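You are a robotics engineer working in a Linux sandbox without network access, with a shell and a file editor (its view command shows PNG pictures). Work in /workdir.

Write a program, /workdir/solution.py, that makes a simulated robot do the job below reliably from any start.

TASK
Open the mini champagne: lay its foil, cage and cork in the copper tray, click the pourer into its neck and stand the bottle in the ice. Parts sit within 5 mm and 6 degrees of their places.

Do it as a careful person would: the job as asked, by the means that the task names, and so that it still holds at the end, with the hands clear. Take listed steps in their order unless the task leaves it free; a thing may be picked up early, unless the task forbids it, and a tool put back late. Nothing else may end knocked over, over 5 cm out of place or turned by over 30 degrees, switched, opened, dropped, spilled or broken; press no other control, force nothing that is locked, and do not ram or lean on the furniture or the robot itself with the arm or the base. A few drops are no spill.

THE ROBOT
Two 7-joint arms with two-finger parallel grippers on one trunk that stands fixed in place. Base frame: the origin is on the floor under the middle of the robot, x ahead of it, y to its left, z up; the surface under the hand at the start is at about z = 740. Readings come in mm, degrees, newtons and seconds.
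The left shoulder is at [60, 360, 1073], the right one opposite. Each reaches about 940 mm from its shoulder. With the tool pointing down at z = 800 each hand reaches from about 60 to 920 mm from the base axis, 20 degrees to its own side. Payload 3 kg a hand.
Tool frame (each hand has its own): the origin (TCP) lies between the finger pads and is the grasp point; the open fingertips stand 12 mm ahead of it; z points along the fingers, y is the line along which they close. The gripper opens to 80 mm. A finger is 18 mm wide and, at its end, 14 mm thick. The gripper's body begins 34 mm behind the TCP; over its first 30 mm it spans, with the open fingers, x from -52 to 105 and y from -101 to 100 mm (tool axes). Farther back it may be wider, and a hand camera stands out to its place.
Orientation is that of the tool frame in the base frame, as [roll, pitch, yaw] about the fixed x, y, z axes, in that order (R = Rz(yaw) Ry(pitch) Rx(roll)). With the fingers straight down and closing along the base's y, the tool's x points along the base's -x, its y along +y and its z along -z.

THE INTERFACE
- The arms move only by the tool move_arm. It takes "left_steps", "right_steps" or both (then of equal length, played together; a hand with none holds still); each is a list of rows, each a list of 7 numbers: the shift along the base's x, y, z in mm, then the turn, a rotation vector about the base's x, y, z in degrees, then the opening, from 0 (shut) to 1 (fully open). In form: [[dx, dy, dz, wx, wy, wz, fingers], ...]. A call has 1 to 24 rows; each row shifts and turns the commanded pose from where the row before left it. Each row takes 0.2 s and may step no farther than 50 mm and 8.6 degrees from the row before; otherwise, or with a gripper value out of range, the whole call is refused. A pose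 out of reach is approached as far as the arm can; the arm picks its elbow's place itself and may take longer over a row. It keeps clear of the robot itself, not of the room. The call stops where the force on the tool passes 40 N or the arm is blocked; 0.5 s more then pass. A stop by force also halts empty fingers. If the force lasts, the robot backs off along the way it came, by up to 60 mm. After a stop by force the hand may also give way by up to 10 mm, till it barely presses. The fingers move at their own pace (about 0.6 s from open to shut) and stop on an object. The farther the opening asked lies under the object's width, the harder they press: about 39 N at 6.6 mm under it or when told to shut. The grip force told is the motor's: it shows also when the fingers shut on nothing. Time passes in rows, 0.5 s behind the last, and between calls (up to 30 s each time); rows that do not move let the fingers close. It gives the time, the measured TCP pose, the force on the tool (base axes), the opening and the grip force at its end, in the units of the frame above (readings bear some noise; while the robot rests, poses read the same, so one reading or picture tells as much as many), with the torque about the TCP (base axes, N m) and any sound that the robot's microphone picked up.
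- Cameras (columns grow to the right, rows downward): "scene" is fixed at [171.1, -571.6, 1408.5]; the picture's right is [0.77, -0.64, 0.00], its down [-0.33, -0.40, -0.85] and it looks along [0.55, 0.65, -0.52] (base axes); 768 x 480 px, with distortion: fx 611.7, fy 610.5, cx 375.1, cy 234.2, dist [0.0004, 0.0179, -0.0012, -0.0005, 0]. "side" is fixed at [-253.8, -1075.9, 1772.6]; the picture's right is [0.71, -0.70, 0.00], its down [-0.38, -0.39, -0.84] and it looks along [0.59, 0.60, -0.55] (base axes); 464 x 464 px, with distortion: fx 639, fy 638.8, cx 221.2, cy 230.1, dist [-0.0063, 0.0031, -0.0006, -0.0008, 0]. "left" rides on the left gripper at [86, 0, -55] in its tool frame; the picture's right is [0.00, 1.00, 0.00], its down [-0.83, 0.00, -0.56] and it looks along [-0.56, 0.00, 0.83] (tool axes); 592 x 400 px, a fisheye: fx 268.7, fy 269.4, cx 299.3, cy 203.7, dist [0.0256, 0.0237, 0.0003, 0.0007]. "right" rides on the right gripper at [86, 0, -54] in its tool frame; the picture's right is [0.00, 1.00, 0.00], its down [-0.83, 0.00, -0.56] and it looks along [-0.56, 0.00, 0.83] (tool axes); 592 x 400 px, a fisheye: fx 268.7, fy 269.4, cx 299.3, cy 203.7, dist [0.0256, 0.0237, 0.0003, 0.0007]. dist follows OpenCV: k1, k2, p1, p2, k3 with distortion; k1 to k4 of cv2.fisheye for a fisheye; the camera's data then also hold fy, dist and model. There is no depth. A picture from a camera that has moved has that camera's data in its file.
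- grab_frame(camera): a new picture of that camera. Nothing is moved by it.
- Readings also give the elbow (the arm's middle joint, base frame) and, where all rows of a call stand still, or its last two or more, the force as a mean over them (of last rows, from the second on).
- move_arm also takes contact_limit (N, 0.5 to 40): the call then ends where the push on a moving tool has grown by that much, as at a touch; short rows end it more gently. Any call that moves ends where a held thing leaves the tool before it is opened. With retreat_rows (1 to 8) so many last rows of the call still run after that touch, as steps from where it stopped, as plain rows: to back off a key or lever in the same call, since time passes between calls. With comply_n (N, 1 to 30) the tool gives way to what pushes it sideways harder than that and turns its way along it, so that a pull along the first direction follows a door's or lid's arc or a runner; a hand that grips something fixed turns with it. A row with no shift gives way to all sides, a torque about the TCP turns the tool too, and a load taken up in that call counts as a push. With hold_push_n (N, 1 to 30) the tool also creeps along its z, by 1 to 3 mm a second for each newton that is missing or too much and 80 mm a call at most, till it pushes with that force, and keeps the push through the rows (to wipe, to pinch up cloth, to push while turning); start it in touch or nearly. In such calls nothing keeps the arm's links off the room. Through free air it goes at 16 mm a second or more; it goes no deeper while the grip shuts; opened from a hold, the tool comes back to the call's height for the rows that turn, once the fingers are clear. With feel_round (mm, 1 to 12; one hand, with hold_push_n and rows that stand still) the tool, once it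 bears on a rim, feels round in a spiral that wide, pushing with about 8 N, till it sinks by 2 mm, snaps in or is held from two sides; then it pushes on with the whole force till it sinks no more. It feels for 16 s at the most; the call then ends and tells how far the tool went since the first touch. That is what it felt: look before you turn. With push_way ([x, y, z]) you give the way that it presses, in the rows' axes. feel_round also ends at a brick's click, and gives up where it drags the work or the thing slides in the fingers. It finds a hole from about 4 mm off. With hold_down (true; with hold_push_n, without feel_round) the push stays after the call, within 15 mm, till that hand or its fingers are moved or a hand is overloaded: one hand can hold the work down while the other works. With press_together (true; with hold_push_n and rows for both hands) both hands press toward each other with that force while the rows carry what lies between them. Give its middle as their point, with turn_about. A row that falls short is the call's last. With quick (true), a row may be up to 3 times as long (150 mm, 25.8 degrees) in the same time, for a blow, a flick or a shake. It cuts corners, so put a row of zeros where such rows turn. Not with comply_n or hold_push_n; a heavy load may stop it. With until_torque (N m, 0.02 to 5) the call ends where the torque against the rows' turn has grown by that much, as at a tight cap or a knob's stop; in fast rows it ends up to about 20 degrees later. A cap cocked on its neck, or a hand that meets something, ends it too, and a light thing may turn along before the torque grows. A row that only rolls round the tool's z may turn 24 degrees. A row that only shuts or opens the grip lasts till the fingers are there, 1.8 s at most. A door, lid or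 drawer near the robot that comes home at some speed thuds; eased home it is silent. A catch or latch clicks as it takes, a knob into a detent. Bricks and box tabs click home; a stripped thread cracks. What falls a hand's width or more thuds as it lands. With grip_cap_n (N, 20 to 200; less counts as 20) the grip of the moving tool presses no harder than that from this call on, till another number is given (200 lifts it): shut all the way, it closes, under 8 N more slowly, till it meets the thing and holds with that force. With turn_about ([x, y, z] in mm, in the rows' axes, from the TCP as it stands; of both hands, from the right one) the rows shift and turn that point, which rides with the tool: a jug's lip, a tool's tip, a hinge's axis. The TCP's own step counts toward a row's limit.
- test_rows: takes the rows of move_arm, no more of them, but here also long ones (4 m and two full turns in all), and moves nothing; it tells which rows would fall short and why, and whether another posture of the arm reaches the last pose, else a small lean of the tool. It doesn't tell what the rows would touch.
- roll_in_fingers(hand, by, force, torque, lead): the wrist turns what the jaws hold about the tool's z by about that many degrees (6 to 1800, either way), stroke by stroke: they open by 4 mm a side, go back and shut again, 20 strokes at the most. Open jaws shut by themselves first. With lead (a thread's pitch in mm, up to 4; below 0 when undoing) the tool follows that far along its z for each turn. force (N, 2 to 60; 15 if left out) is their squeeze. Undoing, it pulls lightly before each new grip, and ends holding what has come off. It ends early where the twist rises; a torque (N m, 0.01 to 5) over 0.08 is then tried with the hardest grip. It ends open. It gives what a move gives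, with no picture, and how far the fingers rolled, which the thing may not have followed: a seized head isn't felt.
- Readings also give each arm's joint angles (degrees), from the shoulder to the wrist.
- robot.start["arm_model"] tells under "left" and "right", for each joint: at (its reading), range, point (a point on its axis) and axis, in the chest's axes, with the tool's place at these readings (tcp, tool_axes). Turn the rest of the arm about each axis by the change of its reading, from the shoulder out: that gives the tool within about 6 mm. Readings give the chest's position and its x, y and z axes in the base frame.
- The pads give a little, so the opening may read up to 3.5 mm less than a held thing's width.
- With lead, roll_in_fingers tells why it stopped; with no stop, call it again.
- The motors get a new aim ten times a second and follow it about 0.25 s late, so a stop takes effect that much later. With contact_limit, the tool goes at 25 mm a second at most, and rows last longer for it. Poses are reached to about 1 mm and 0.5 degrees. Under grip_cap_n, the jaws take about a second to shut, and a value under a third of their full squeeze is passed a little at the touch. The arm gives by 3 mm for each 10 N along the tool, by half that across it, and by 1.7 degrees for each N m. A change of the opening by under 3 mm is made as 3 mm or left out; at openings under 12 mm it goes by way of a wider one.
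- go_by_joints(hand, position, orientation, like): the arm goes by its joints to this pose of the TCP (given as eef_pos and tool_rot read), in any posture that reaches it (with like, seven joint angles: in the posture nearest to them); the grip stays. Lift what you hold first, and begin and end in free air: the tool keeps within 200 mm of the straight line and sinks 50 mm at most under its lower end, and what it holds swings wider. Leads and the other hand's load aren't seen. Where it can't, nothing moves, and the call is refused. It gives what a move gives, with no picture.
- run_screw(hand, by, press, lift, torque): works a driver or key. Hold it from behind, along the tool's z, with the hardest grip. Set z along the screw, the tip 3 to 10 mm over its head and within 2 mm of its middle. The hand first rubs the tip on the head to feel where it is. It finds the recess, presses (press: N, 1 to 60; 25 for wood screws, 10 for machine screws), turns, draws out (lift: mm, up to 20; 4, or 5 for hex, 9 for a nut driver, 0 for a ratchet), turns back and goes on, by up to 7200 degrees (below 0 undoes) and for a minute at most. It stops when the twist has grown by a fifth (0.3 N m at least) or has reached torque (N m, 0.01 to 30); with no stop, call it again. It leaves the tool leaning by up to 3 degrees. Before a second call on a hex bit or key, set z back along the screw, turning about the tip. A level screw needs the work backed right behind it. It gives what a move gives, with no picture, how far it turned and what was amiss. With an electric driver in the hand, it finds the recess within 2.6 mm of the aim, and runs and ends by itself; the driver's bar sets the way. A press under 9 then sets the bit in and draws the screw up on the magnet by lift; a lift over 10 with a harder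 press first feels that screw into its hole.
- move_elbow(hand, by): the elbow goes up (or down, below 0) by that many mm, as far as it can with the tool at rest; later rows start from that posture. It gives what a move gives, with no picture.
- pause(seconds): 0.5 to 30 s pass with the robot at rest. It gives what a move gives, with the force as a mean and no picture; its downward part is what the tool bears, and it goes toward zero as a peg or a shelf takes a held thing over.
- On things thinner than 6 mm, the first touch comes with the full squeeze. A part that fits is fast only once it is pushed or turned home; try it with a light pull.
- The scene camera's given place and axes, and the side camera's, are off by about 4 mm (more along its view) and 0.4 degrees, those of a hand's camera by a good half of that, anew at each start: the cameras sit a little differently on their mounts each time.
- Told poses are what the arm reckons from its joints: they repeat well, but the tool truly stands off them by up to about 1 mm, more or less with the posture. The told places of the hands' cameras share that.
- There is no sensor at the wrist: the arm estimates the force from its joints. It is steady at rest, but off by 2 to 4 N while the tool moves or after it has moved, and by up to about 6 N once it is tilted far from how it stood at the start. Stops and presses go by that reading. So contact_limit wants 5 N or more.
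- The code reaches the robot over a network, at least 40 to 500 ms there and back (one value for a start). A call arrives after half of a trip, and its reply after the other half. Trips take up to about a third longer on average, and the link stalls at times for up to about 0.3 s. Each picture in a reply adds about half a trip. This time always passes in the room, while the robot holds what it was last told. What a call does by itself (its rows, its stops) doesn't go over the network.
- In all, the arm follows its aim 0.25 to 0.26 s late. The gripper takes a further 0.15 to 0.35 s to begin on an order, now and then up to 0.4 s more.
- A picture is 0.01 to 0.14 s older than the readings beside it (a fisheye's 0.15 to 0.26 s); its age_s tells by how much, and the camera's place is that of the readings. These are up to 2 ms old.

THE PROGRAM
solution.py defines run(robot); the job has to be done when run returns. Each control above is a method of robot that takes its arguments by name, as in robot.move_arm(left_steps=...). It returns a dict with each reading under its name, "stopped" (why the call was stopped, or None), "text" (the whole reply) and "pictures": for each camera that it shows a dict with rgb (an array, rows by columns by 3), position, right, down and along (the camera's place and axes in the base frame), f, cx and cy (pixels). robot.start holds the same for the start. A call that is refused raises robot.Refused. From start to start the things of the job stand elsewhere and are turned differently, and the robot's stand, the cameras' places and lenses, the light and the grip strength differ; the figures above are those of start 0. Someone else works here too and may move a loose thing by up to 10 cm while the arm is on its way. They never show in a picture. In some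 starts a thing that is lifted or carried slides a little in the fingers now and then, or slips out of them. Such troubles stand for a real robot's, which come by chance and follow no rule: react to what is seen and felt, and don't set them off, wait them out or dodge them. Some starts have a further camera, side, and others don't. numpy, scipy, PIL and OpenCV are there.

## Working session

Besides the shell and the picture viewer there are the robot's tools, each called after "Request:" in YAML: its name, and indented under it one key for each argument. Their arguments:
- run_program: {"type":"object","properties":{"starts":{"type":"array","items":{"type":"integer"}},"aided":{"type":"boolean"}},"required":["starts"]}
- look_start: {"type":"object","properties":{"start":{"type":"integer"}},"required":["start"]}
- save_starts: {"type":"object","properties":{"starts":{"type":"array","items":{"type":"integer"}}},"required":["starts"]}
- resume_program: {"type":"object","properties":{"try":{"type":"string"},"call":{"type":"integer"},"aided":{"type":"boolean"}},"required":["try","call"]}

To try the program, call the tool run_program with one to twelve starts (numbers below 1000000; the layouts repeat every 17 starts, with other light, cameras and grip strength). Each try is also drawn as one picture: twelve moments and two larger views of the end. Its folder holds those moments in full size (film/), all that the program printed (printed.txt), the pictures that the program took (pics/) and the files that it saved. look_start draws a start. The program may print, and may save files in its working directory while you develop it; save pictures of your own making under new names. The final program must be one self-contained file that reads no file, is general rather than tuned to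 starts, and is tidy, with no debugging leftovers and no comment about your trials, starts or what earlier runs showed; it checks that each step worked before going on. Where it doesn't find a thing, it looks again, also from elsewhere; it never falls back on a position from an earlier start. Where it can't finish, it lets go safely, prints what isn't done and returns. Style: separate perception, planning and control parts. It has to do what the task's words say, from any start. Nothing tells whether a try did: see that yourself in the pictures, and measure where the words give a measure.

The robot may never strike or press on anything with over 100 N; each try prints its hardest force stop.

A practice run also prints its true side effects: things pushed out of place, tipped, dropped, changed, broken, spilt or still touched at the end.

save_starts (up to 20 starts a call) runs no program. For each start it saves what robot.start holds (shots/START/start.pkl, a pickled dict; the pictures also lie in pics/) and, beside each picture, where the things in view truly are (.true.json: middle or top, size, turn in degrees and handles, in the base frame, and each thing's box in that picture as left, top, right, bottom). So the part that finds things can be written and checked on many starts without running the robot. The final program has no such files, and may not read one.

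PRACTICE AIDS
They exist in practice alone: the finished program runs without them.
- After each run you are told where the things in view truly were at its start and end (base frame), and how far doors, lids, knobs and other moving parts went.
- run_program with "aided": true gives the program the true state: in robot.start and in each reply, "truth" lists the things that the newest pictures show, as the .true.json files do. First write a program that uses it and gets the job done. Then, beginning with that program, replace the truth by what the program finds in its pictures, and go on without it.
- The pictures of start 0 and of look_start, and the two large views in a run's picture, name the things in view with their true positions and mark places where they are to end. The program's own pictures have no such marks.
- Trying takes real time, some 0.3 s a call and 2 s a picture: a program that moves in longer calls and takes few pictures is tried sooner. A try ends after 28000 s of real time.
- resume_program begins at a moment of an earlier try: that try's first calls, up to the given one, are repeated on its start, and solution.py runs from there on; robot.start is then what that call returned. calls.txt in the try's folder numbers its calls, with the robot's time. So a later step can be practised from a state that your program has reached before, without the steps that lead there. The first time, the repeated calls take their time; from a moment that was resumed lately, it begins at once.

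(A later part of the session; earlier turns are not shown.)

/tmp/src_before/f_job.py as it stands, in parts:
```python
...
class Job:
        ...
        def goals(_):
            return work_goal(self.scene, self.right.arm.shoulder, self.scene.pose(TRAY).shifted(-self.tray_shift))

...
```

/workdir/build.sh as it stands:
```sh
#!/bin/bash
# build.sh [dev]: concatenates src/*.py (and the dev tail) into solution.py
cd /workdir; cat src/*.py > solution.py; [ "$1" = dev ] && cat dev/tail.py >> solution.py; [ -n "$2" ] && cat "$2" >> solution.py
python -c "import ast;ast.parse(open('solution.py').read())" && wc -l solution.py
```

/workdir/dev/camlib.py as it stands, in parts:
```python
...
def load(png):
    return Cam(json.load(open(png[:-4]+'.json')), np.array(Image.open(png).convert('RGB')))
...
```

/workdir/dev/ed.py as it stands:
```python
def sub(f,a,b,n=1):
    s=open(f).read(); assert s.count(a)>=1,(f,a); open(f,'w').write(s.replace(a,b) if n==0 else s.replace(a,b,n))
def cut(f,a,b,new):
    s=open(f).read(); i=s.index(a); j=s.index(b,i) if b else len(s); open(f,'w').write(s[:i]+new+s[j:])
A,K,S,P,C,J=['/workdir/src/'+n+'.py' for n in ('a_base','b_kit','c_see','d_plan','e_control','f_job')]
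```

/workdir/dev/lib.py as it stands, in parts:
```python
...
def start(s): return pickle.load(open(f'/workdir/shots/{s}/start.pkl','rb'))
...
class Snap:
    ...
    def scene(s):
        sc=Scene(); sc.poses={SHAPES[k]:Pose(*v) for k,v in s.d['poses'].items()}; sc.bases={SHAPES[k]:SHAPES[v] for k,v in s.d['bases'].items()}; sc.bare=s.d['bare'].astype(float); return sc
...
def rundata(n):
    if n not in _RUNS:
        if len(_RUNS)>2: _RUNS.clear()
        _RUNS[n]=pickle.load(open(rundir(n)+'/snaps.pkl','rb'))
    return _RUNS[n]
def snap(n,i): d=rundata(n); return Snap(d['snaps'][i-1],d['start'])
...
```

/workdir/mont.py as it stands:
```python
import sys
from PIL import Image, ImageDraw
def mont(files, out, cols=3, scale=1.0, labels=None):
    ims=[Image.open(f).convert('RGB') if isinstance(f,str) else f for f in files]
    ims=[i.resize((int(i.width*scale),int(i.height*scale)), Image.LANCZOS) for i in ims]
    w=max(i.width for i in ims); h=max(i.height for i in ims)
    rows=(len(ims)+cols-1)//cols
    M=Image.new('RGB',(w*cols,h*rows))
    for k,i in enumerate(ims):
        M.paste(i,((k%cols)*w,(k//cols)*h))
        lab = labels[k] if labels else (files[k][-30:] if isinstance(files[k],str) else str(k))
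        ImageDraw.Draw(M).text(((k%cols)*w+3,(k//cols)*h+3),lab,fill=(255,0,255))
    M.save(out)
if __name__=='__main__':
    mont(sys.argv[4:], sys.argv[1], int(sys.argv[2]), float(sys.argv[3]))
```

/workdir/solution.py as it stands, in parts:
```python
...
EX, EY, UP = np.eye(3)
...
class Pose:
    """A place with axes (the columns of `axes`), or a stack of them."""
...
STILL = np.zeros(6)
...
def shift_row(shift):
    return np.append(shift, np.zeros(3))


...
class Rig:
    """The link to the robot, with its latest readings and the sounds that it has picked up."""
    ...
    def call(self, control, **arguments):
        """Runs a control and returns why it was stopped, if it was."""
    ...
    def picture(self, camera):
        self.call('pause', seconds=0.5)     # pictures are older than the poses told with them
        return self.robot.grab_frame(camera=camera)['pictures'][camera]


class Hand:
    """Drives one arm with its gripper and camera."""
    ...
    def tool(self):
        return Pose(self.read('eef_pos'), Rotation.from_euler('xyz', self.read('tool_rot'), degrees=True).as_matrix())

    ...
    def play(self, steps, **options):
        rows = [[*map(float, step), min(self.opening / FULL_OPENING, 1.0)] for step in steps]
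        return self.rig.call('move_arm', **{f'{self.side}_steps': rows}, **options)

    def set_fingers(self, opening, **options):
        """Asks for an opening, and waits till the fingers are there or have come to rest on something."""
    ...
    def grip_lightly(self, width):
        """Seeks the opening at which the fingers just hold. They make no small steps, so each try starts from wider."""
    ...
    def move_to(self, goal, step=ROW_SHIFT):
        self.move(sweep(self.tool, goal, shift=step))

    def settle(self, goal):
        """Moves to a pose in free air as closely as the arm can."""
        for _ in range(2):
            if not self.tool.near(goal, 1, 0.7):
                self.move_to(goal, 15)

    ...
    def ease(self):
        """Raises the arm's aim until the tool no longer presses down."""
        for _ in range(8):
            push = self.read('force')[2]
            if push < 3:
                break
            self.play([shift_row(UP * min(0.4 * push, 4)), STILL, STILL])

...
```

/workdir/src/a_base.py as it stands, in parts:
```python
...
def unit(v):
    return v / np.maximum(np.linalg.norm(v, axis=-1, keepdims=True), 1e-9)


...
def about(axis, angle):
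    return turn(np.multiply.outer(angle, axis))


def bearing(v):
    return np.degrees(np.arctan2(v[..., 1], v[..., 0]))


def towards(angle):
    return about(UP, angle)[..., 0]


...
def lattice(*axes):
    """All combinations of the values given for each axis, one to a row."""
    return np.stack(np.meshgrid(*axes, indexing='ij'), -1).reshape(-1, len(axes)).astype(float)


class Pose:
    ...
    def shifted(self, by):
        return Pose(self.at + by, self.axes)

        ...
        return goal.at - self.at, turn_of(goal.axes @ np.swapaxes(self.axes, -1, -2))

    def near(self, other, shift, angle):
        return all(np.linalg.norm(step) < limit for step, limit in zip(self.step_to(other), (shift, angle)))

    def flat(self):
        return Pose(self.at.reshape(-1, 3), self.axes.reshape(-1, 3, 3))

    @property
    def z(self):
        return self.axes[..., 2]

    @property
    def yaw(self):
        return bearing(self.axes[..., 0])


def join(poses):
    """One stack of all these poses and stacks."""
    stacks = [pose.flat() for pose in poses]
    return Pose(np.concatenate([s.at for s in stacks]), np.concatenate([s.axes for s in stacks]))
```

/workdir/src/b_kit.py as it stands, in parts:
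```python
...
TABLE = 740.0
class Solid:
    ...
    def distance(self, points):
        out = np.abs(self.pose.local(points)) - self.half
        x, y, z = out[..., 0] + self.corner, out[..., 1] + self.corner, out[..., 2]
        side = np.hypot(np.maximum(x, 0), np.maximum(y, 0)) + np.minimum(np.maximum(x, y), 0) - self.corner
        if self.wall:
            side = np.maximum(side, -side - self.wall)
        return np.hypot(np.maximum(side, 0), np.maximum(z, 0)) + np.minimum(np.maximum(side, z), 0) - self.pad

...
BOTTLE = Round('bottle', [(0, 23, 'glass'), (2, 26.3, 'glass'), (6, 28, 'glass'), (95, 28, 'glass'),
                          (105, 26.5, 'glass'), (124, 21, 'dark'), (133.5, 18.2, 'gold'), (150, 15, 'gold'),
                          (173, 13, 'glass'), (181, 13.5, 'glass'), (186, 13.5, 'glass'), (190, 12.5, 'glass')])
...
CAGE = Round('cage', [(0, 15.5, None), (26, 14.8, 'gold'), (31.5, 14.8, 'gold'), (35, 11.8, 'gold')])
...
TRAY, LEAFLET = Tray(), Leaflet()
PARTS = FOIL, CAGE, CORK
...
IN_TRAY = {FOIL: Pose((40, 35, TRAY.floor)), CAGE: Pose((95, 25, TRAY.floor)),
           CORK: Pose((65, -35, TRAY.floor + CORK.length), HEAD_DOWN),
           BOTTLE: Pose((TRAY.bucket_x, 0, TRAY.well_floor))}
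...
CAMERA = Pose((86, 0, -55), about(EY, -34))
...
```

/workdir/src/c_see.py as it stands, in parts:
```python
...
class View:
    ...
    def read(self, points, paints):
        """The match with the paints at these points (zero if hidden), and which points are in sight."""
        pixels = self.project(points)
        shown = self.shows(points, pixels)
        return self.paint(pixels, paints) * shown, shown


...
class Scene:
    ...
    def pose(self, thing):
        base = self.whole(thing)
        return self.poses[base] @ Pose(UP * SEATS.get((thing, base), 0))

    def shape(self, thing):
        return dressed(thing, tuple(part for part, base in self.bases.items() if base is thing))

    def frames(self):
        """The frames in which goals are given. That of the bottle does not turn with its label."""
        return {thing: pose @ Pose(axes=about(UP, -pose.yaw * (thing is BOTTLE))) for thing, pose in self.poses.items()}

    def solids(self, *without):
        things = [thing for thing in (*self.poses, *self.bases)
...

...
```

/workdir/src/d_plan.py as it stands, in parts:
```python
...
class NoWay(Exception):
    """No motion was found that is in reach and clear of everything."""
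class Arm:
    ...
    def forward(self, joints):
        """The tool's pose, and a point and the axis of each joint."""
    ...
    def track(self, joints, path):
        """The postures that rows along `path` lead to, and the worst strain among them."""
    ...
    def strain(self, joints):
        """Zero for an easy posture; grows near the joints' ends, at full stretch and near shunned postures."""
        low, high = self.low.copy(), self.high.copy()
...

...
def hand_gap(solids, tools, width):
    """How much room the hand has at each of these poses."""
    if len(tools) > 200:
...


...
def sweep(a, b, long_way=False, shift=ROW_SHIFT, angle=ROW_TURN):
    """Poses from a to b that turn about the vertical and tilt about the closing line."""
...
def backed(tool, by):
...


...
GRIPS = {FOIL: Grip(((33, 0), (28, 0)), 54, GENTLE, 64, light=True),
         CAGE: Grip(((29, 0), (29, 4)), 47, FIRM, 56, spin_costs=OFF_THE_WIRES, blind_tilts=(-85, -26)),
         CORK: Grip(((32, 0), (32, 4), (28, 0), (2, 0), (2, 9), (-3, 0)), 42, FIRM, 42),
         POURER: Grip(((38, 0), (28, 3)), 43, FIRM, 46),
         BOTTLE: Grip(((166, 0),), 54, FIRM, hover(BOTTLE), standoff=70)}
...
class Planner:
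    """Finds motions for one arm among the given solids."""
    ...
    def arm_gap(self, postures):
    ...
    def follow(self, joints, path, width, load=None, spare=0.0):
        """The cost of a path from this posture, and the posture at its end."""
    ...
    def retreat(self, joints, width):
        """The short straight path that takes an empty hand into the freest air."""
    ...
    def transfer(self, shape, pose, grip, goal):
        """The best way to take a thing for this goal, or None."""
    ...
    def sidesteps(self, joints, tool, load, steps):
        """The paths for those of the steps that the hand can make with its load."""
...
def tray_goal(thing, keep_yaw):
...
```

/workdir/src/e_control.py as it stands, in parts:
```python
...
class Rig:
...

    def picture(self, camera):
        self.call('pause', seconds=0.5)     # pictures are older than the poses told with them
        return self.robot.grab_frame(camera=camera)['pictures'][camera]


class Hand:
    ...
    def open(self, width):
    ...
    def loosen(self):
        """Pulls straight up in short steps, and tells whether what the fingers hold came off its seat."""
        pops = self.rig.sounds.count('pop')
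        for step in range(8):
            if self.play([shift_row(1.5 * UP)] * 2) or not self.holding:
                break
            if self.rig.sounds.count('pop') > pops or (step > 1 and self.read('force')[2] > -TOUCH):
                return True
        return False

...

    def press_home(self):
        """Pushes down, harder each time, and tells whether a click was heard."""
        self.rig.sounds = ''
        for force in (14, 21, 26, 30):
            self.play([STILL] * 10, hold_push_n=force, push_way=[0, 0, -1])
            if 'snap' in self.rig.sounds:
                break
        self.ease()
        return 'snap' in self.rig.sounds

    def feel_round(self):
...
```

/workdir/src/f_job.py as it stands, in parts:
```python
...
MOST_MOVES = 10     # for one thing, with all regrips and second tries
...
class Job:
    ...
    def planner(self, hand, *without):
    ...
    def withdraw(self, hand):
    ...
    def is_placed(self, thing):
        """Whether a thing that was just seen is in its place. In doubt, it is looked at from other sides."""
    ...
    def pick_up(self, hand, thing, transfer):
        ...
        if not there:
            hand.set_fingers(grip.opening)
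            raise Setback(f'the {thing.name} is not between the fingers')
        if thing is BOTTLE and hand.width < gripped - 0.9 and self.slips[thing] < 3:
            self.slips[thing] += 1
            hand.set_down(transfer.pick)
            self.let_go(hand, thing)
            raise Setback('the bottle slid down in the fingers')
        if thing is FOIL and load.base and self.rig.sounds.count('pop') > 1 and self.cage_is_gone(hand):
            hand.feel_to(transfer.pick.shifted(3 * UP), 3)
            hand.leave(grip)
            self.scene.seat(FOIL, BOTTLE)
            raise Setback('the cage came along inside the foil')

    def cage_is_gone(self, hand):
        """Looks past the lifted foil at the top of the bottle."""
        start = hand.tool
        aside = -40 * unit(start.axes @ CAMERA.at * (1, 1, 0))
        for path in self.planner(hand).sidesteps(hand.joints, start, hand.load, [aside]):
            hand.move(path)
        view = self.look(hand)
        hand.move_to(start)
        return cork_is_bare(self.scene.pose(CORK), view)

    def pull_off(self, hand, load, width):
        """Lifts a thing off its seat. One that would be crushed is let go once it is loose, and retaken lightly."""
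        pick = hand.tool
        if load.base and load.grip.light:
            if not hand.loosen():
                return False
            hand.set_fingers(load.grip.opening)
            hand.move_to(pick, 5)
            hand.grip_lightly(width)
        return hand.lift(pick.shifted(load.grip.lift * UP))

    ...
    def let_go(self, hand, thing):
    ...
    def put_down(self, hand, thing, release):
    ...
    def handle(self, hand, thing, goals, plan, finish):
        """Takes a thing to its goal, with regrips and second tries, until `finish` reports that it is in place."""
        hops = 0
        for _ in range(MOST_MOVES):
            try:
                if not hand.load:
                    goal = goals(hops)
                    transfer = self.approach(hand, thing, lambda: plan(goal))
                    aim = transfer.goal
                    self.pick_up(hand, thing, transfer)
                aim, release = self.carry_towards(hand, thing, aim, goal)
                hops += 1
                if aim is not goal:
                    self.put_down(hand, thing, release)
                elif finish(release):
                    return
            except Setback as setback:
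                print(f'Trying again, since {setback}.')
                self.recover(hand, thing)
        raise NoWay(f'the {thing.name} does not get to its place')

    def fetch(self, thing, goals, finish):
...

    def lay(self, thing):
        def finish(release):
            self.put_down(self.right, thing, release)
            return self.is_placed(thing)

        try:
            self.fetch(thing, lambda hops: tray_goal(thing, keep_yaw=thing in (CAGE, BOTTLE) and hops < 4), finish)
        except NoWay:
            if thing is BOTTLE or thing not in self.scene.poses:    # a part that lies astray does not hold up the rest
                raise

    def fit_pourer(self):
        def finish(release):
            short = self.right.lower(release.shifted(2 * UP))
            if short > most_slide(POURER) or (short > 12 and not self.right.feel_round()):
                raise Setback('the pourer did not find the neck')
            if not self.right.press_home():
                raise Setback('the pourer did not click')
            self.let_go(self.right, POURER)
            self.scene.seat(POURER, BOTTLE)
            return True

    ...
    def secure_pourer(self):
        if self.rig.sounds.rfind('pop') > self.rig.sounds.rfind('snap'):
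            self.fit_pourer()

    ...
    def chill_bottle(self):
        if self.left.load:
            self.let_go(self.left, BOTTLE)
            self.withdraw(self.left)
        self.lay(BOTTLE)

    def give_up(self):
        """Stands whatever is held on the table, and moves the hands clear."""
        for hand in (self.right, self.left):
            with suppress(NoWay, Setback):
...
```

```bash
cd /workdir; cat runs/075_start191/log.txt | sed -E 's/heard: //g; s/gold //g; s/  +/ /g' | cut -c1-190
```

```text
0 dz0 off[0.3 0.7] w 33.6 -> 33.6 jump 5.6 True pop | rest [621 147 933] y163.0 t0 | home [621 147 933] y163.0 t0
1 dz4 off[ 0.3 -1. ] w 33.2 -> 32.0 jump 12.3 True | rest [621 148 937] y164.0 t1 | home [621 147 933] y163.0 t0
2 dz-4 off[0.7 0.4] w 33.6 -> 32.4 jump 9.0 True | rest [621 148 937] y164.0 t1 | home [621 147 933] y163.0 t0
3 dz0 off[-0.4 0.5] w 33.6 -> 32.2 jump 9.6 True | rest [621 148 937] y164.0 t1 | home snap [621 147 932] y164.0 t0
4 dz4 off[0.3 0.2] w 33.2 -> 32.2 jump 9.1 True pop, pop | rest [621 147 938] y163.0 t1 | home [621 148 939] y161.0 t1
5 dz-4 off[0. 0.4] w 31.8 -> 31.8 jump 9.6 True | rest [621 148 939] y161.0 t1 | home [621 147 939] y160.0 t1
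6 dz0 off[-0.6 -0.1] w 31.8 -> 31.8 jump 9.3 True | rest [621 147 939] y161.0 t1 | home snap [621 147 937] y161.0 t1
7 dz4 off[-0.4 0.5] w 31.8 -> 32.0 jump 8.4 True | rest [621 148 937] y162.0 t1 | home [621 147 937] y162.0 t1
8 dz-4 off[ 0. -0.2] w 32.0 -> 32.0 jump 8.4 True | rest [622 148 937] y162.0 t1 | home [621 147 937] y162.0 t1
9 dz0 off[-0.6 -0.2] w 32.0 -> 32.0 jump 8.7 True | rest [621 147 937] y162.0 t1 | home [621 147 937] y162.0 t1
10 dz4 off[ 0. -0.2] w 32.0 -> 32.0 jump 8.4 True | rest [621 146 937] y163.0 t1 | home [621 148 937] y161.0 t0
11 dz-4 off[1. 0.8] w 32.0 -> 32.2 jump 8.0 True | rest [621 148 937] y163.0 t1 | home [621 148 937] y163.0 t1
12 dz0 off[-2.2 -1.5] w 32.2 -> 32.4 jump 16.6 False | rest [621 146 937] y164.0 t1 | home [621 146 937] y164.0 t1
13 dz4 off[-0.1 -0.3] w 32.2 -> 32.2 jump 10.0 True | rest [621 147 937] y164.0 t1 | home [621 146 937] y164.0 t1
14 dz-4 off[0.2 0.2] w 32.2 -> 32.0 jump 8.5 True | rest [621 147 937] y164.0 t1 | home [621 147 937] y164.0 t1
15 dz0 off[ 1.7 -0.9] w 32.2 -> 32.4 jump 7.8 True | rest [621 148 937] y164.0 t1 | home [621 147 937] y164.0 t1
16 dz4 off[-0.3 1.6] w 32.2 -> 32.2 jump 11.2 True | rest [621 148 937] y164.0 t1 | home [621 147 937] y164.0 t1
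17 dz-4 off[0.5 0.5] w 32.4 -> 32.4 jump 7.7 True | rest [621 148 937] y164.0 t1 | home [621 147 937] y164.0 t1
18 dz0 off[-0.4 -1.3] w 32.2 -> 32.2 jump 7.9 True | rest [621 148 937] y164.0 t1 | home [621 147 937] y164.0 t1
19 dz4 off[0.1 0.1] w 32.0 -> 32.0 jump 8.9 True | rest [621 147 937] y164.0 t1 | home [621 147 937] y164.0 t1
20 dz-4 off[-1. -0.5] w 32.4 -> 32.4 jump 8.3 True | rest [621 146 937] y164.0 t1 | home [621 146 937] y164.0 t1
21 dz0 off[-0.1 -0.8] w 32.2 -> 32.4 jump 8.3 True | rest [621 146 937] y164.0 t1 | home [621 146 937] y164.0 t1
22 dz4 off[-0.1 0.1] w 32.2 -> 32.0 jump 8.0 True | rest [621 147 937] y164.0 t1 | home [621 146 938] y163.0 t1
23 dz-4 off[ 0. -0.4] w 32.0 -> 32.0 jump 8.4 True | rest [622 147 938] y163.0 t1 | home [621 146 938] y163.0 t1
```

```bash
cd /workdir; cat > dev/y50.py <<'E'
class Arm:
    def __init__(self, *a): self.shunned = []
def show(tag, rig):
    r = rig.reading; T = {t['name']: t for t in r.get('truth') or []}
    print(tag, r.get('right_eef_pos'), 'F', r.get('right_force'), 'w', r.get('right_width'), r.get('right_grip_force'), rig.sounds,
          *[f"| {n[:4]} {T[n]['centre']} y{T[n].get('yaw')} t{T[n].get('tilt')}" for n in ('gold foil', 'wire cage') if n in T])
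    rig.sounds = ''
def run(robot):
    rig = Rig(robot); rig.call('pause', seconds=0.5); h = Hand(rig, 'right'); h.opening = 0
    pick = Pose((621.0, 147.2, 943.7), h.tool.axes); show('start', rig)
    for f in (8, 11, 14, 18):
        h.play([STILL] * 10, hold_push_n=f, push_way=[0, 0, -1]); s = 'snap' in rig.sounds; show(f'push {f}', rig)
        if s: break
    h.ease(); h.set_fingers(54); show('open', rig)
    h.move_to(pick, 5); h.settle(pick); h.grip_lightly(35.4); show('gripped', rig)
    for k in range(8): h.play([shift_row(2 * UP)] * 4); show('up', rig)
    rig.picture('right')
E
cat src/*.py dev/y50.py > solution.py
```

```text
(no output)
```

Request:
resume_program:
  try: "065_start191"
  call: 71
  aided: true

```text
start 191: the program ran to its end; ended at 237 s after 41 calls; force stops 0; side effects: mini is still touched; mini foil is still touched; picture: runs/076_start191/film.png
truly, at the start (base frame, mm): chiller tray middle [819.0, -111.0, 788.0], turned -56.0 degrees; mini champagne bottle middle [738.0, 188.0, 835.0], turned 162.0 degrees; gold foil middle [738.0, 188.0, 932.0], turned 162.0 degrees; copper pourer middle [635.0, 10.0, 777.0], turned -90.0 degrees
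truly, at the end (base frame, mm): chiller tray middle [778.0, -124.0, 788.0], turned -56.0 degrees; mini champagne bottle middle [621.0, 147.0, 835.0], turned 161.0 degrees; gold foil middle [621.0, 148.0, 1001.0], turned 161.0 degrees; wire cage middle [621.0, 147.0, 933.0], turned 158.0 degrees; small cork middle [621.0, 147.0, 931.0], turned 161.0 degrees; copper pourer middle [635.0, 10.0, 777.0], turned -90.0 degrees
start [621.6, 146.7, 950.2] F [0.4, 0.6, 5.9] w 32.0 18.3  | gold [621.0, 147.0, 939.0] y161.0 t0
push 8 [621.3, 146.6, 950.2] F [0.7, 0.9, 7.6] w 32.0 18.2  | gold [621.0, 147.0, 939.0] y161.0 t0
push 11 [621.5, 146.9, 950.0] F [-0.1, 0.1, 12.2] w 32.2 18.7  | gold [621.0, 147.0, 938.0] y161.0 t1
push 14 [621.7, 147.0, 949.8] F [-0.8, -0.1, 13.9] w 32.0 18.1  | gold [621.0, 147.0, 938.0] y161.0 t1
push 18 [621.3, 147.4, 948.3] F [-0.9, -0.4, 17.5] w 32.0 18.1 heard: snap | gold [621.0, 148.0, 938.0] y162.0 t0
open [620.6, 146.9, 949.9] F [1.0, -0.1, -2.4] w 54.0 0.0  | gold [621.0, 147.0, 937.0] y161.0 t1
gripped [621.1, 147.3, 944.3] F [1.7, -1.3, -1.5] w 32.4 2.5  | gold [621.0, 148.0, 938.0] y161.0 t0
up [621.1, 147.3, 952.2] F [0.3, -1.1, -2.6] w 32.4 2.4  | gold [621.0, 147.0, 945.0] y161.0 t0
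up [621.2, 147.2, 959.7] F [0.4, -1.2, -2.4] w 32.4 2.8  | gold [621.0, 148.0, 953.0] y161.0 t0
up [621.3, 147.2, 967.3] F [1.1, -1.5, -1.9] w 32.4 2.0  | gold [621.0, 147.0, 961.0] y161.0 t0
up [621.4, 147.4, 976.2] F [0.2, -1.3, -3.2] w 32.4 2.2  | gold [621.0, 148.0, 970.0] y161.0 t0
up [621.0, 147.4, 983.8] F [0.7, -1.3, -2.3] w 32.4 2.6  | gold [621.0, 147.0, 977.0] y161.0 t0
up [621.1, 147.3, 992.0] F [0.8, -1.6, -2.6] w 32.4 2.1  | gold [621.0, 148.0, 985.0] y161.0 t0
up [621.0, 147.3, 999.7] F [0.7, -2.5, -2.4] w 32.4 2.8  | gold [621.0, 148.0, 993.0] y161.0 t0
up [621.2, 147.1, 1007.7] F [1.0, -1.7, -3.4] w 32.4 2.3  | gold [621.0, 148.0, 1001.0] y161.0 t0
```

```bash
cd /workdir/dev; export OMP_NUM_THREADS=1 OPENBLAS_NUM_THREADS=1; cat > e_.py <<'E'
exec(open('lib.py').read())
def retreat2(self, joints, width, w):
    tool, best = self.arm.forward(joints)[0], (-np.inf, [], joints)
    for way in unit(lattice(*[(0, -1, 1)] * 3)):
        path = sweep(tool, tool.shifted(80 * way)) or [tool]
        cost, posture = self.follow(joints, path, width)
        if cost < np.inf:
            room = min(self.arm_gap(posture), 80) + 2 * hand_gap(self.solids, path[-1][None], width)[0]
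            room += w * min(250, *(solid.distance(path[-1].at) for solid in self.solids))
            best = max(best, (room / 40 - cost - self.arm.strain(posture), path, posture), key=lambda choice: choice[0])
    return best[2]
runs=[(int(f.split('/')[-2][:3]),int(f.split('start')[1].split('/')[0])) for f in sorted(glob.glob('/workdir/runs/06[1-46]*/snaps.pkl'))]
seen=set()
for run in runs:
    D=rundata(run)
    I=[i for i,d in enumerate(D['snaps'],1) if d['bases'].get('pourer')=='bottle' and d['reading']['left_grip_force']>5]
    if not I or (run[1]%17,run[0]>62) in seen: continue
    seen.add((run[1]%17,run[0]>62))
    s=snap(run,I[-1]); sc=s.scene(); r=s.d['reading']; L,R=Arm(s.st,'left'),Arm(s.st,'right')
    ql,qr=np.array(r['left_joint angles']),np.array(r['right_joint angles']); t=L.forward(ql)[0]
    ql=L.track(ql,sweep(t,backed(t,75),shift=12))[0][-1]
    PL=Planner(L,sc.solids()+R.solids(qr,r['right_width']))
    def cost(ls):
        P=Planner(R,sc.solids(BOTTLE)+ls,sc.frames()); tr=P.transfer(sc.shape(BOTTLE),sc.pose(BOTTLE),GRIPS[BOTTLE],tray_goal(BOTTLE,True))
        return f'{tr.cost:.1f}' if tr else '---'
    out=[]
    for w,n in ((0,1),(1,1),(1,2),(1,3)):
        q=ql
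        for _ in range(n): q=retreat2(PL,q,80,w)
        d=L.forward(q)[0].at-sc.pose(BOTTLE).at
        out.append(f'{d.round().astype(int)} s{L.strain(q):.1f} {cost(L.solids(q,80))}')
    print(run,run[1]%17,' | '.join(out),'| free',cost([]),flush=True)
E
timeout 550 python e_.py
```

```text
(61, 154) 1 [-82  71 139] s0.0 --- | [-72 118 129] s0.0 --- | [-15 174 129] s0.0 --- | [ 41 174 185] s0.0 --- | free ---
(61, 156) 3 [-84  19 129] s0.0 0.7 | [-84  19 129] s0.0 0.7 | [-141  -37  129] s0.2 0.7 | [-197  -94  129] s0.8 0.7 | free 0.6
(61, 157) 4 [  9 111 129] s0.0 --- | [  9 111 129] s0.0 --- | [ 89 111 129] s0.0 --- | [146 111 185] s0.0 --- | free ---
(61, 160) 7 [-84  71 140] s0.0 --- | [-74 117 130] s0.0 --- | [-74 197 130] s0.0 --- | [-17 197 186] s0.0 --- | free ---
(61, 165) 12 [-83  76 137] s0.0 1.1 | [-72 122 127] s0.0 1.1 | [-16 178 127] s0.0 1.1 | [ 41 178 183] s0.0 1.1 | free 1.1
(61, 166) 13 [-82  73 141] s0.0 0.8 | [-72 119 130] s0.0 0.8 | [-72 199 130] s0.0 0.8 | [-72 199 130] s0.0 0.8 | free 0.8
(61, 168) 15 [ 19  66 141] s0.0 2.3 | [ 19  66 141] s0.0 2.3 | [ 76 123 141] s0.0 2.0 | [132 123 197] s0.0 2.0 | free 2.0
(62, 158) 5 [-127  -28  140] s0.0 1.0 | [-116  -74  130] s0.0 1.0 | [-196  -74  130] s0.0 1.0 | [-243 -121  176] s0.0 1.0 | free 0.9
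(62, 162) 9 [  7 116 129] s0.0 0.9 | [  7 116 129] s0.0 0.9 | [ 87 116 129] s0.0 0.9 | [143 116 185] s0.0 0.9 | free 0.9
(62, 163) 10 [  9 113 131] s0.0 --- | [  9 113 131] s0.0 --- | [ 89 113 131] s0.0 --- | [136 159 177] s0.0 --- | free ---
(62, 164) 11 [-37  68  82] s0.0 0.6 | [-94  11  82] s0.0 0.6 | [-174   11   82] s0.2 0.6 | [-230  -46   82] s0.6 0.6 | free 0.6
(62, 167) 14 [ 11 105 128] s0.0 --- | [ 11 105 128] s0.0 --- | [ 91 105 128] s0.0 --- | [137 151 174] s0.0 --- | free 1.2
(63, 156) 3 [-85  19 129] s0.0 0.7 | [-85  19 129] s0.0 0.7 | [-142  -38  129] s0.2 0.8 | [-198  -95  129] s0.8 0.7 | free 0.6
(63, 159) 6 [-25 128 140] s0.0 0.6 | [-25 128 140] s0.0 0.6 | [-25 128 140] s0.0 0.6 | [-25 128 140] s0.0 0.6 | free 0.6
(63, 169) 16 [-36  63  83] s0.0 0.7 | [-36  63  83] s0.0 0.7 | [-36  63  83] s0.0 0.7 | [-36  63  83] s0.0 0.7 | free 0.8
(63, 170) 0 [-83  20 129] s0.0 --- | [-83  20 129] s0.0 --- | [-140  -37  129] s0.3 --- | [-140 -117  129] s0.6 --- | free ---
(63, 171) 1 [-28 127 139] s0.0 --- | [-28 127 139] s0.0 --- | [-74 173  93] s0.0 --- | [-74 173  93] s0.0 --- | free ---
(63, 172) 2 [-37  65 161] s0.0 0.8 | [  9 111 127] s0.0 0.8 | [ 66 111 184] s0.0 0.8 | [122 111 241] s0.0 0.9 | free 0.8
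(63, 174) 4 [  8 112 129] s0.0 --- | [  8 112 129] s0.0 --- | [ 88 112 129] s0.0 --- | [145 112 186] s0.0 --- | free ---
(63, 177) 7 [-83  73 140] s0.0 --- | [-72 119 129] s0.0 --- | [-72 199 129] s0.0 --- | [-16 199 186] s0.0 --- | free ---
(64, 178) 8 [-38  67 163] s0.0 0.8 | [  8 113 129] s0.0 0.8 | [ 54 159 176] s0.0 0.8 | [111 159 232] s0.0 0.8 | free 0.8
(64, 179) 9 [ 10 111 129] s0.0 1.0 | [ 10 111 129] s0.0 1.0 | [ 66 111 185] s0.0 1.0 | [123 111 242] s0.0 1.0 | free 1.0
(64, 180) 10 [  9 115 130] s0.0 --- | [  9 115 130] s0.0 --- | [ 89 115 130] s0.0 --- | [136 162 176] s0.0 --- | free ---
(64, 181) 11 [-42  67  82] s0.0 0.6 | [-99  11  82] s0.0 0.6 | [-145  -36  129] s0.2 0.6 | [-201  -92  129] s0.8 0.6 | free 0.6
(64, 182) 12 [-83  70 137] s0.0 0.9 | [-72 116 127] s0.0 0.9 | [-16 173 127] s0.0 0.9 | [ 41 173 183] s0.0 0.9 | free 0.9
(64, 183) 13 [-80  69 138] s0.0 0.8 | [-70 115 127] s0.0 0.8 | [-70 195 127] s0.0 0.8 | [-70 195 127] s0.0 0.8 | free 0.8
(64, 184) 14 [  6 110 129] s0.0 --- | [  6 110 129] s0.0 --- | [ 86 110 129] s0.0 --- | [132 157 175] s0.0 --- | free 1.2
(64, 185) 15 [-84  21 130] s0.0 2.0 | [-84  21 130] s0.0 2.0 | [-140  -36  130] s0.2 2.0 | [-197  -92  130] s0.8 2.0 | free 2.0
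```

```bash
cd /workdir/dev; export OMP_NUM_THREADS=1 OPENBLAS_NUM_THREADS=1; cat > e_.py <<'E'
from ed import *
sub(P,'''        for way in unit(lattice(*[(0, -1, 1)] * 3)):
            path = sweep(tool, tool.shifted(80 * way)) or [tool]
            cost, posture = self.follow(joints, path, width)
            if cost < np.inf:
                room = min(self.arm_gap(posture), 80) + 2 * hand_gap(self.solids, path[-1][None], width)[0]
''','''        for way in unit(lattice((0, -1, 1), (0, -1, 1), (0, 1))):
            path = sweep(tool, tool.shifted(80 * way)) or [tool]
            cost, posture = self.follow(joints, path, width)
            if cost < np.inf:
                room = min(self.arm_gap(posture), 80) + 2 * hand_gap(self.solids, path[-1][None], width)[0]
                room += min(150, *(solid.distance(path[-1].at) for solid in self.solids))
''')
sub(C,'''    def picture(self, camera):
''','''    @property
    def pops(self):
        """How often a push fit has been heard to come off."""
        return self.sounds.count('pop')

    @property
    def clicked(self):
        """Whether a push fit has been heard to go home since one last came off."""
        return self.sounds.rfind('snap') > self.sounds.rfind('pop')

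    def picture(self, camera):
''')
sub(C,'''        pops = self.rig.sounds.count('pop')
''','''        pops = self.rig.pops
''')
sub(C,"if self.rig.sounds.count('pop') > pops or","if self.rig.pops > pops or")
sub(C,'''    def press_home(self):
        """Pushes down, harder each time, and tells whether a click was heard."""
        self.rig.sounds = ''
        for force in (14, 21, 26, 30):
            self.play([STILL] * 10, hold_push_n=force, push_way=[0, 0, -1])
            if 'snap' in self.rig.sounds:
                break
        self.ease()
        return 'snap' in self.rig.sounds
''','''    def press_home(self, forces):
        """Pushes down, harder each time, and tells whether a click was heard."""
        for force in forces:
            self.play([STILL] * 10, hold_push_n=force, push_way=[0, 0, -1])
            if self.rig.clicked:
                break
        self.ease()
        return self.rig.clicked
''')
sub(J,"if not self.right.press_home():","if not self.right.press_home((14, 21, 26, 30)):")
sub(J,"if self.rig.sounds.rfind('pop') > self.rig.sounds.rfind('snap'):","if not self.rig.clicked:")
sub(J,"load.base and self.rig.sounds.count('pop') > 1 and","load.base and self.rig.pops > 1 and")
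sub(J,'''        aside = -40 * unit(start.axes @ CAMERA.at * (1, 1, 0))
        for path in self.planner(hand).sidesteps(hand.joints, start, hand.load, [aside]):
''','''        steps = -45 * towards(bearing(start.axes @ CAMERA.at) + np.array([0, -45, 45, -90, 90]))
        for path in islice(self.planner(hand).sidesteps(hand.joints, start, hand.load, steps), 1):
''')
sub(J,'''        pick = hand.tool
        if load.base and load.grip.light:
            if not hand.loosen():
                return False
''','''        pick, gripped, pops = hand.tool, hand.width, self.rig.pops
        if load.base and load.grip.light:
            if not hand.loosen():
                return False
            if self.rig.pops > pops + 1 and hand.width < gripped - 0.7:
                hand.press_home((11, 15, 19))   # a cage that has come loose as well would jam in the dented foil
''')
sub(J,'''    def lay(self, thing):
        def finish(release):
            self.put_down(self.right, thing, release)
            return self.is_placed(thing)

        try:
            self.fetch(thing, lambda hops: tray_goal(thing, keep_yaw=thing in (CAGE, BOTTLE) and hops < 4), finish)
''','''    def lay(self, thing, keep_yaw=True):
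        def finish(release):
            self.put_down(self.right, thing, release)
            return self.is_placed(thing)

        try:
            self.fetch(thing, lambda hops: tray_goal(thing, keep_yaw and thing in (CAGE, BOTTLE) and hops < 4), finish)
''')
sub(J,'''            self.let_go(self.left, BOTTLE)
            self.withdraw(self.left)
        self.lay(BOTTLE)
''','''            self.let_go(self.left, BOTTLE)
        for keep_yaw in (True, True, False):
            self.withdraw(self.left)    # farther each time, should it be in the way
            with suppress(NoWay):
                return self.lay(BOTTLE, keep_yaw)
        raise NoWay('there is no way to bring the bottle into the ice')
''')
E
python e_.py; cat > v_.py <<'E'
exec(open('lib.py').read())
r=pickle.load(open('/workdir/runs/067_start189/reading.pkl','rb'))
s=snap((66,189),len(rundata((66,189))['snaps'])); sc=s.scene(); st=s.st
tray=Pose((766,-83,TABLE),about(UP,-51)); sc.poses[TRAY]=tray
for p in PARTS: sc.poses[p]=tray@IN_TRAY[p]
sc.poses[BOTTLE]=Pose((581,140,TABLE),about(UP,37))
L,R=Arm(st,'left'),Arm(st,'right'); ql=np.array(r['left_joint angles']); t=L.forward(ql)[0]
q=L.track(ql,sweep(t,t.shifted(-80*unit(np.array([1.,0,1]))),shift=10))[0][-1]; print(L.forward(q)[0].at)
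PL=Planner(L,sc.solids())
for k in range(3):
    path=PL.retreat(q,80); q=L.track(q,path)[0][-1]
    P=Planner(R,sc.solids(BOTTLE)+L.solids(q,80),sc.frames()); tr=P.transfer(sc.shape(BOTTLE),sc.pose(BOTTLE),GRIPS[BOTTLE],tray_goal(BOTTLE,True))
    print(L.forward(q)[0].at-sc.pose(BOTTLE).at,tr and tr.cost)
E
python v_.py; awk 'length>120' ../src/*.py; grep -n "sounds" ../src/*.py ../dev/tail.py
```

```text
[541.91 196.18 824.46]
[-95.66  -0.39  84.46] 0.8024999061694071
[-141.85  -46.57  130.65] 0.8024999061694071
[-141.85 -126.57  130.65] 0.8024999061694071
../src/e_control.py:27:    """The link to the robot, with its latest readings and the sounds that it has picked up."""
../src/e_control.py:30:        self.robot, self.reading, self.sounds = robot, robot.start, ''
../src/e_control.py:38:        self.sounds += ' '.join(line for line in self.reading['text'].splitlines() if line.startswith('heard'))
../src/e_control.py:44:        return self.sounds.count('pop')
../src/e_control.py:49:        return self.sounds.rfind('snap') > self.sounds.rfind('pop')
```

```bash
cd /workdir/dev; cat > e_.py <<'E'
from ed import *
sub(J,'''        hops = 0
        for _ in range(MOST_MOVES):
''','''        hops = 0
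        aim = goal = goals(hops)
        for _ in range(MOST_MOVES):
''')
E
python e_.py; cd ..; ./build.sh dev
```

```text
2575 solution.py
```

Request:
run_program:
  starts: [191,147,194,195,196,197,198,199]
  aided: true

```text
start 191: the program ran to its end; ended at 682 s after 303 calls; force stops 0; side effects: none; picture: runs/077_start191/film.png
truly, at the start (base frame, mm): chiller tray middle [819.0, -111.0, 788.0], turned -56.0 degrees; mini champagne bottle middle [738.0, 188.0, 835.0], turned 162.0 degrees; gold foil middle [738.0, 188.0, 932.0], turned 162.0 degrees; copper pourer middle [635.0, 10.0, 777.0], turned -90.0 degrees
truly, at the end (base frame, mm): chiller tray middle [777.0, -125.0, 788.0], turned -56.0 degrees; mini champagne bottle middle [745.0, -79.0, 851.0], turned -55.0 degrees; gold foil middle [828.0, -138.0, 765.0], turned 126.0 degrees; wire cage middle [850.0, -190.0, 761.0], turned -57.0 degrees; small cork middle [785.0, -199.0, 761.0], turned -40.0 degrees; copper pourer middle [745.0, -79.0, 962.0], turned 62.0 degrees
The job is done.
calls 302 pictures 47 cpu 119s time 682s
rss 390
SCORE foil 0.7/z765/t0 cage 0.9/z761/t0 cork 0.9/z761/t180 bottle 1.3/z851/t0 yaws -1 1 pourer z962

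start 147: the program ran to its end; ended at 539 s after 270 calls; force stops 0; side effects: none; picture: runs/077_start147/film.png
truly, at the start (base frame, mm): chiller tray middle [766.0, -71.0, 788.0], turned -95.0 degrees; mini champagne bottle middle [669.0, 194.0, 835.0], turned -52.0 degrees; gold foil middle [669.0, 194.0, 932.0], turned -52.0 degrees; copper pourer middle [585.0, -40.0, 777.0], turned -90.0 degrees
truly, at the end (base frame, mm): chiller tray middle [766.0, -71.0, 788.0], turned -95.0 degrees; mini champagne bottle middle [772.0, -16.0, 851.0], turned -101.0 degrees; gold foil middle [795.0, -116.0, 765.0], turned -76.0 degrees; wire cage middle [782.0, -168.0, 761.0], turned -95.0 degrees; small cork middle [725.0, -133.0, 761.0], turned -48.0 degrees; copper pourer middle [772.0, -16.0, 962.0], turned -124.0 degrees
Trying again, since the bottle slid down in the fingers.
The job is done.
calls 269 pictures 38 cpu 78s time 538s
rss 409
SCORE foil 3.2/z765/t0 cage 0.7/z761/t0 cork 0.6/z761/t180 bottle 1.2/z851/t0 yaws 0 -6 pourer z962

start 194: the program ran to its end; ended at 387 s after 234 calls; force stops 0; side effects: none; picture: runs/077_start194/film.png
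truly, at the start (base frame, mm): chiller tray middle [873.0, -170.0, 788.0], turned 61.0 degrees; mini champagne bottle middle [709.0, 62.0, 835.0], turned -32.0 degrees; gold foil middle [709.0, 62.0, 932.0], turned -32.0 degrees; copper pourer middle [685.0, -140.0, 777.0], turned -90.0 degrees
truly, at the end (base frame, mm): chiller tray middle [831.0, -179.0, 788.0], turned 84.0 degrees; mini champagne bottle middle [672.0, 41.0, 835.0], turned -37.0 degrees; gold foil middle [801.0, -136.0, 765.0], turned -57.0 degrees; wire cage middle [701.0, -500.0, 757.0], turned 81.0 degrees; small cork middle [672.0, 41.0, 931.0], turned -37.0 degrees; copper pourer middle [685.0, -140.0, 777.0], turned -90.0 degrees; flute foot middle [940.0, -655.0, 756.0], turned -90.0 degrees; flute foot middle [897.0, -733.0, 756.0], turned -90.0 degrees; flute foot middle [988.0, -730.0, 756.0], turned -90.0 degrees
Trying again, since the cage met something on its way down.
Trying again, since the cage met something on its way down.
Trying again, since the cage met something on its way down.
Trying again, since the cage met something on its way down.
Trying again, since the cage met something on its way down.
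Trying again, since the cage met something on its way down.
Trying again, since the cage met something on its way down.
Trying again, since the cage met something on its way down.
Trying again, since the cage met something on its way down.
Trying again, since the cage met something on its way down.
Stopped, since the cage does not get to its place. Not done: lay the cage in the tray; lay the cork in the tray; click the pourer into the neck; put right what has been moved in the tray; stand the bottle in the ice; see that the pourer still holds; see that the parts are in place; move the hands clear.
calls 233 pictures 40 cpu 61s time 386s
rss 276
SCORE foil 0.8/z765/t0 cage 433.6/z757/t0 cork 256.0/z931/t0 bottle 314.6/z835/t0 yaws -3 -121 pourer z777

start 195: the program ran to its end; ended at 447 s after 230 calls; force stops 0; side effects: none; picture: runs/077_start195/film.png
truly, at the start (base frame, mm): chiller tray middle [777.0, -132.0, 788.0], turned -87.0 degrees; mini champagne bottle middle [620.0, 41.0, 835.0], turned 2.0 degrees; gold foil middle [620.0, 41.0, 932.0], turned 2.0 degrees; copper pourer middle [585.0, -40.0, 777.0], turned -90.0 degrees
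truly, at the end (base frame, mm): chiller tray middle [777.0, -132.0, 788.0], turned -87.0 degrees; mini champagne bottle middle [776.0, -76.0, 851.0], turned -88.0 degrees; gold foil middle [815.0, -170.0, 765.0], turned -30.0 degrees; wire cage middle [808.0, -226.0, 761.0], turned -86.0 degrees; small cork middle [746.0, -198.0, 761.0], turned -106.0 degrees; copper pourer middle [776.0, -76.0, 962.0], turned -179.0 degrees
The job is done.
calls 229 pictures 32 cpu 63s time 446s
rss 370
SCORE foil 1.0/z765/t0 cage 1.1/z761/t0 cork 0.9/z761/t180 bottle 2.2/z851/t0 yaws 1 -1 pourer z962

start 196: the program ran to its end; ended at 527 s after 243 calls; force stops 0; side effects: none; picture: runs/077_start196/film.png
truly, at the start (base frame, mm): chiller tray middle [798.0, -129.0, 788.0], turned -9.0 degrees; mini champagne bottle middle [761.0, 172.0, 835.0], turned -91.0 degrees; gold foil middle [761.0, 172.0, 932.0], turned -91.0 degrees; copper pourer middle [635.0, 10.0, 777.0], turned -90.0 degrees
truly, at the end (base frame, mm): chiller tray middle [756.0, -145.0, 788.0], turned -30.0 degrees; mini champagne bottle middle [708.0, -117.0, 851.0], turned -30.0 degrees; gold foil middle [810.0, -135.0, 765.0], turned -111.0 degrees; wire cage middle [851.0, -171.0, 761.0], turned -32.0 degrees; small cork middle [794.0, -208.0, 761.0], turned -98.0 degrees; copper pourer middle [708.0, -117.0, 962.0], turned -21.0 degrees
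The job is done.
calls 242 pictures 36 cpu 89s time 527s
rss 392
SCORE foil 1.9/z765/t0 cage 0.3/z761/t0 cork 0.8/z761/t180 bottle 0.6/z851/t0 yaws -2 0 pourer z962

start 197: the program ran to its end; ended at 531 s after 269 calls; force stops 0; side effects: none; picture: runs/077_start197/film.png
truly, at the start (base frame, mm): chiller tray middle [733.0, -139.0, 788.0], turned -72.0 degrees; mini champagne bottle middle [714.0, 91.0, 835.0], turned 119.0 degrees; gold foil middle [714.0, 91.0, 932.0], turned 119.0 degrees; copper pourer middle [585.0, -40.0, 777.0], turned -90.0 degrees
truly, at the end (base frame, mm): chiller tray middle [733.0, -139.0, 788.0], turned -72.0 degrees; mini champagne bottle middle [716.0, -87.0, 851.0], turned -72.0 degrees; gold foil middle [779.0, -166.0, 765.0], turned 83.0 degrees; wire cage middle [785.0, -220.0, 761.0], turned -72.0 degrees; small cork middle [719.0, -211.0, 761.0], turned 8.0 degrees; copper pourer middle [716.0, -87.0, 962.0], turned 88.0 degrees
The job is done.
calls 268 pictures 38 cpu 73s time 531s
rss 373
SCORE foil 0.4/z765/t0 cage 2.0/z761/t0 cork 1.0/z761/t180 bottle 0.3/z851/t0 yaws 0 0 pourer z962

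start 198: the program ran to its end; ended at 462 s after 254 calls; force stops 0; side effects: none; picture: runs/077_start198/film.png
truly, at the start (base frame, mm): chiller tray middle [766.0, -71.0, 788.0], turned -95.0 degrees; mini champagne bottle middle [669.0, 194.0, 835.0], turned -52.0 degrees; gold foil middle [669.0, 194.0, 932.0], turned -52.0 degrees; copper pourer middle [585.0, -40.0, 777.0], turned -90.0 degrees
truly, at the end (base frame, mm): chiller tray middle [766.0, -71.0, 788.0], turned -95.0 degrees; mini champagne bottle middle [772.0, -14.0, 851.0], turned -95.0 degrees; gold foil middle [796.0, -115.0, 765.0], turned -89.0 degrees; wire cage middle [783.0, -168.0, 761.0], turned -94.0 degrees; small cork middle [725.0, -132.0, 761.0], turned -170.0 degrees; copper pourer middle [772.0, -14.0, 962.0], turned -121.0 degrees
Trying again, since the bottle slid down in the fingers.
The job is done.
calls 253 pictures 37 cpu 71s time 462s
rss 381
SCORE foil 1.8/z765/t0 cage 0.4/z761/t0 cork 0.8/z761/t180 bottle 2.5/z851/t0 yaws 1 0 pourer z962

start 199: the program ran to its end; ended at 463 s after 244 calls; force stops 0; side effects: none; picture: runs/077_start199/film.png
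truly, at the start (base frame, mm): chiller tray middle [777.0, -208.0, 788.0], turned -3.0 degrees; mini champagne bottle middle [662.0, 100.0, 835.0], turned 125.0 degrees; gold foil middle [662.0, 100.0, 932.0], turned 125.0 degrees; copper pourer middle [635.0, -90.0, 777.0], turned -90.0 degrees
truly, at the end (base frame, mm): chiller tray middle [737.0, -218.0, 788.0], turned -3.0 degrees; mini champagne bottle middle [683.0, -213.0, 851.0], turned -2.0 degrees; gold foil middle [780.0, -185.0, 765.0], turned 95.0 degrees; wire cage middle [834.0, -197.0, 761.0], turned -3.0 degrees; small cork middle [801.0, -258.0, 761.0], turned -28.0 degrees; copper pourer middle [683.0, -213.0, 962.0], turned 160.0 degrees
The job is done.
calls 243 pictures 35 cpu 101s time 463s
rss 385
SCORE foil 1.2/z765/t0 cage 1.3/z761/t0 cork 1.9/z761/t180 bottle 2.3/z851/t0 yaws 0 1 pourer z962
```

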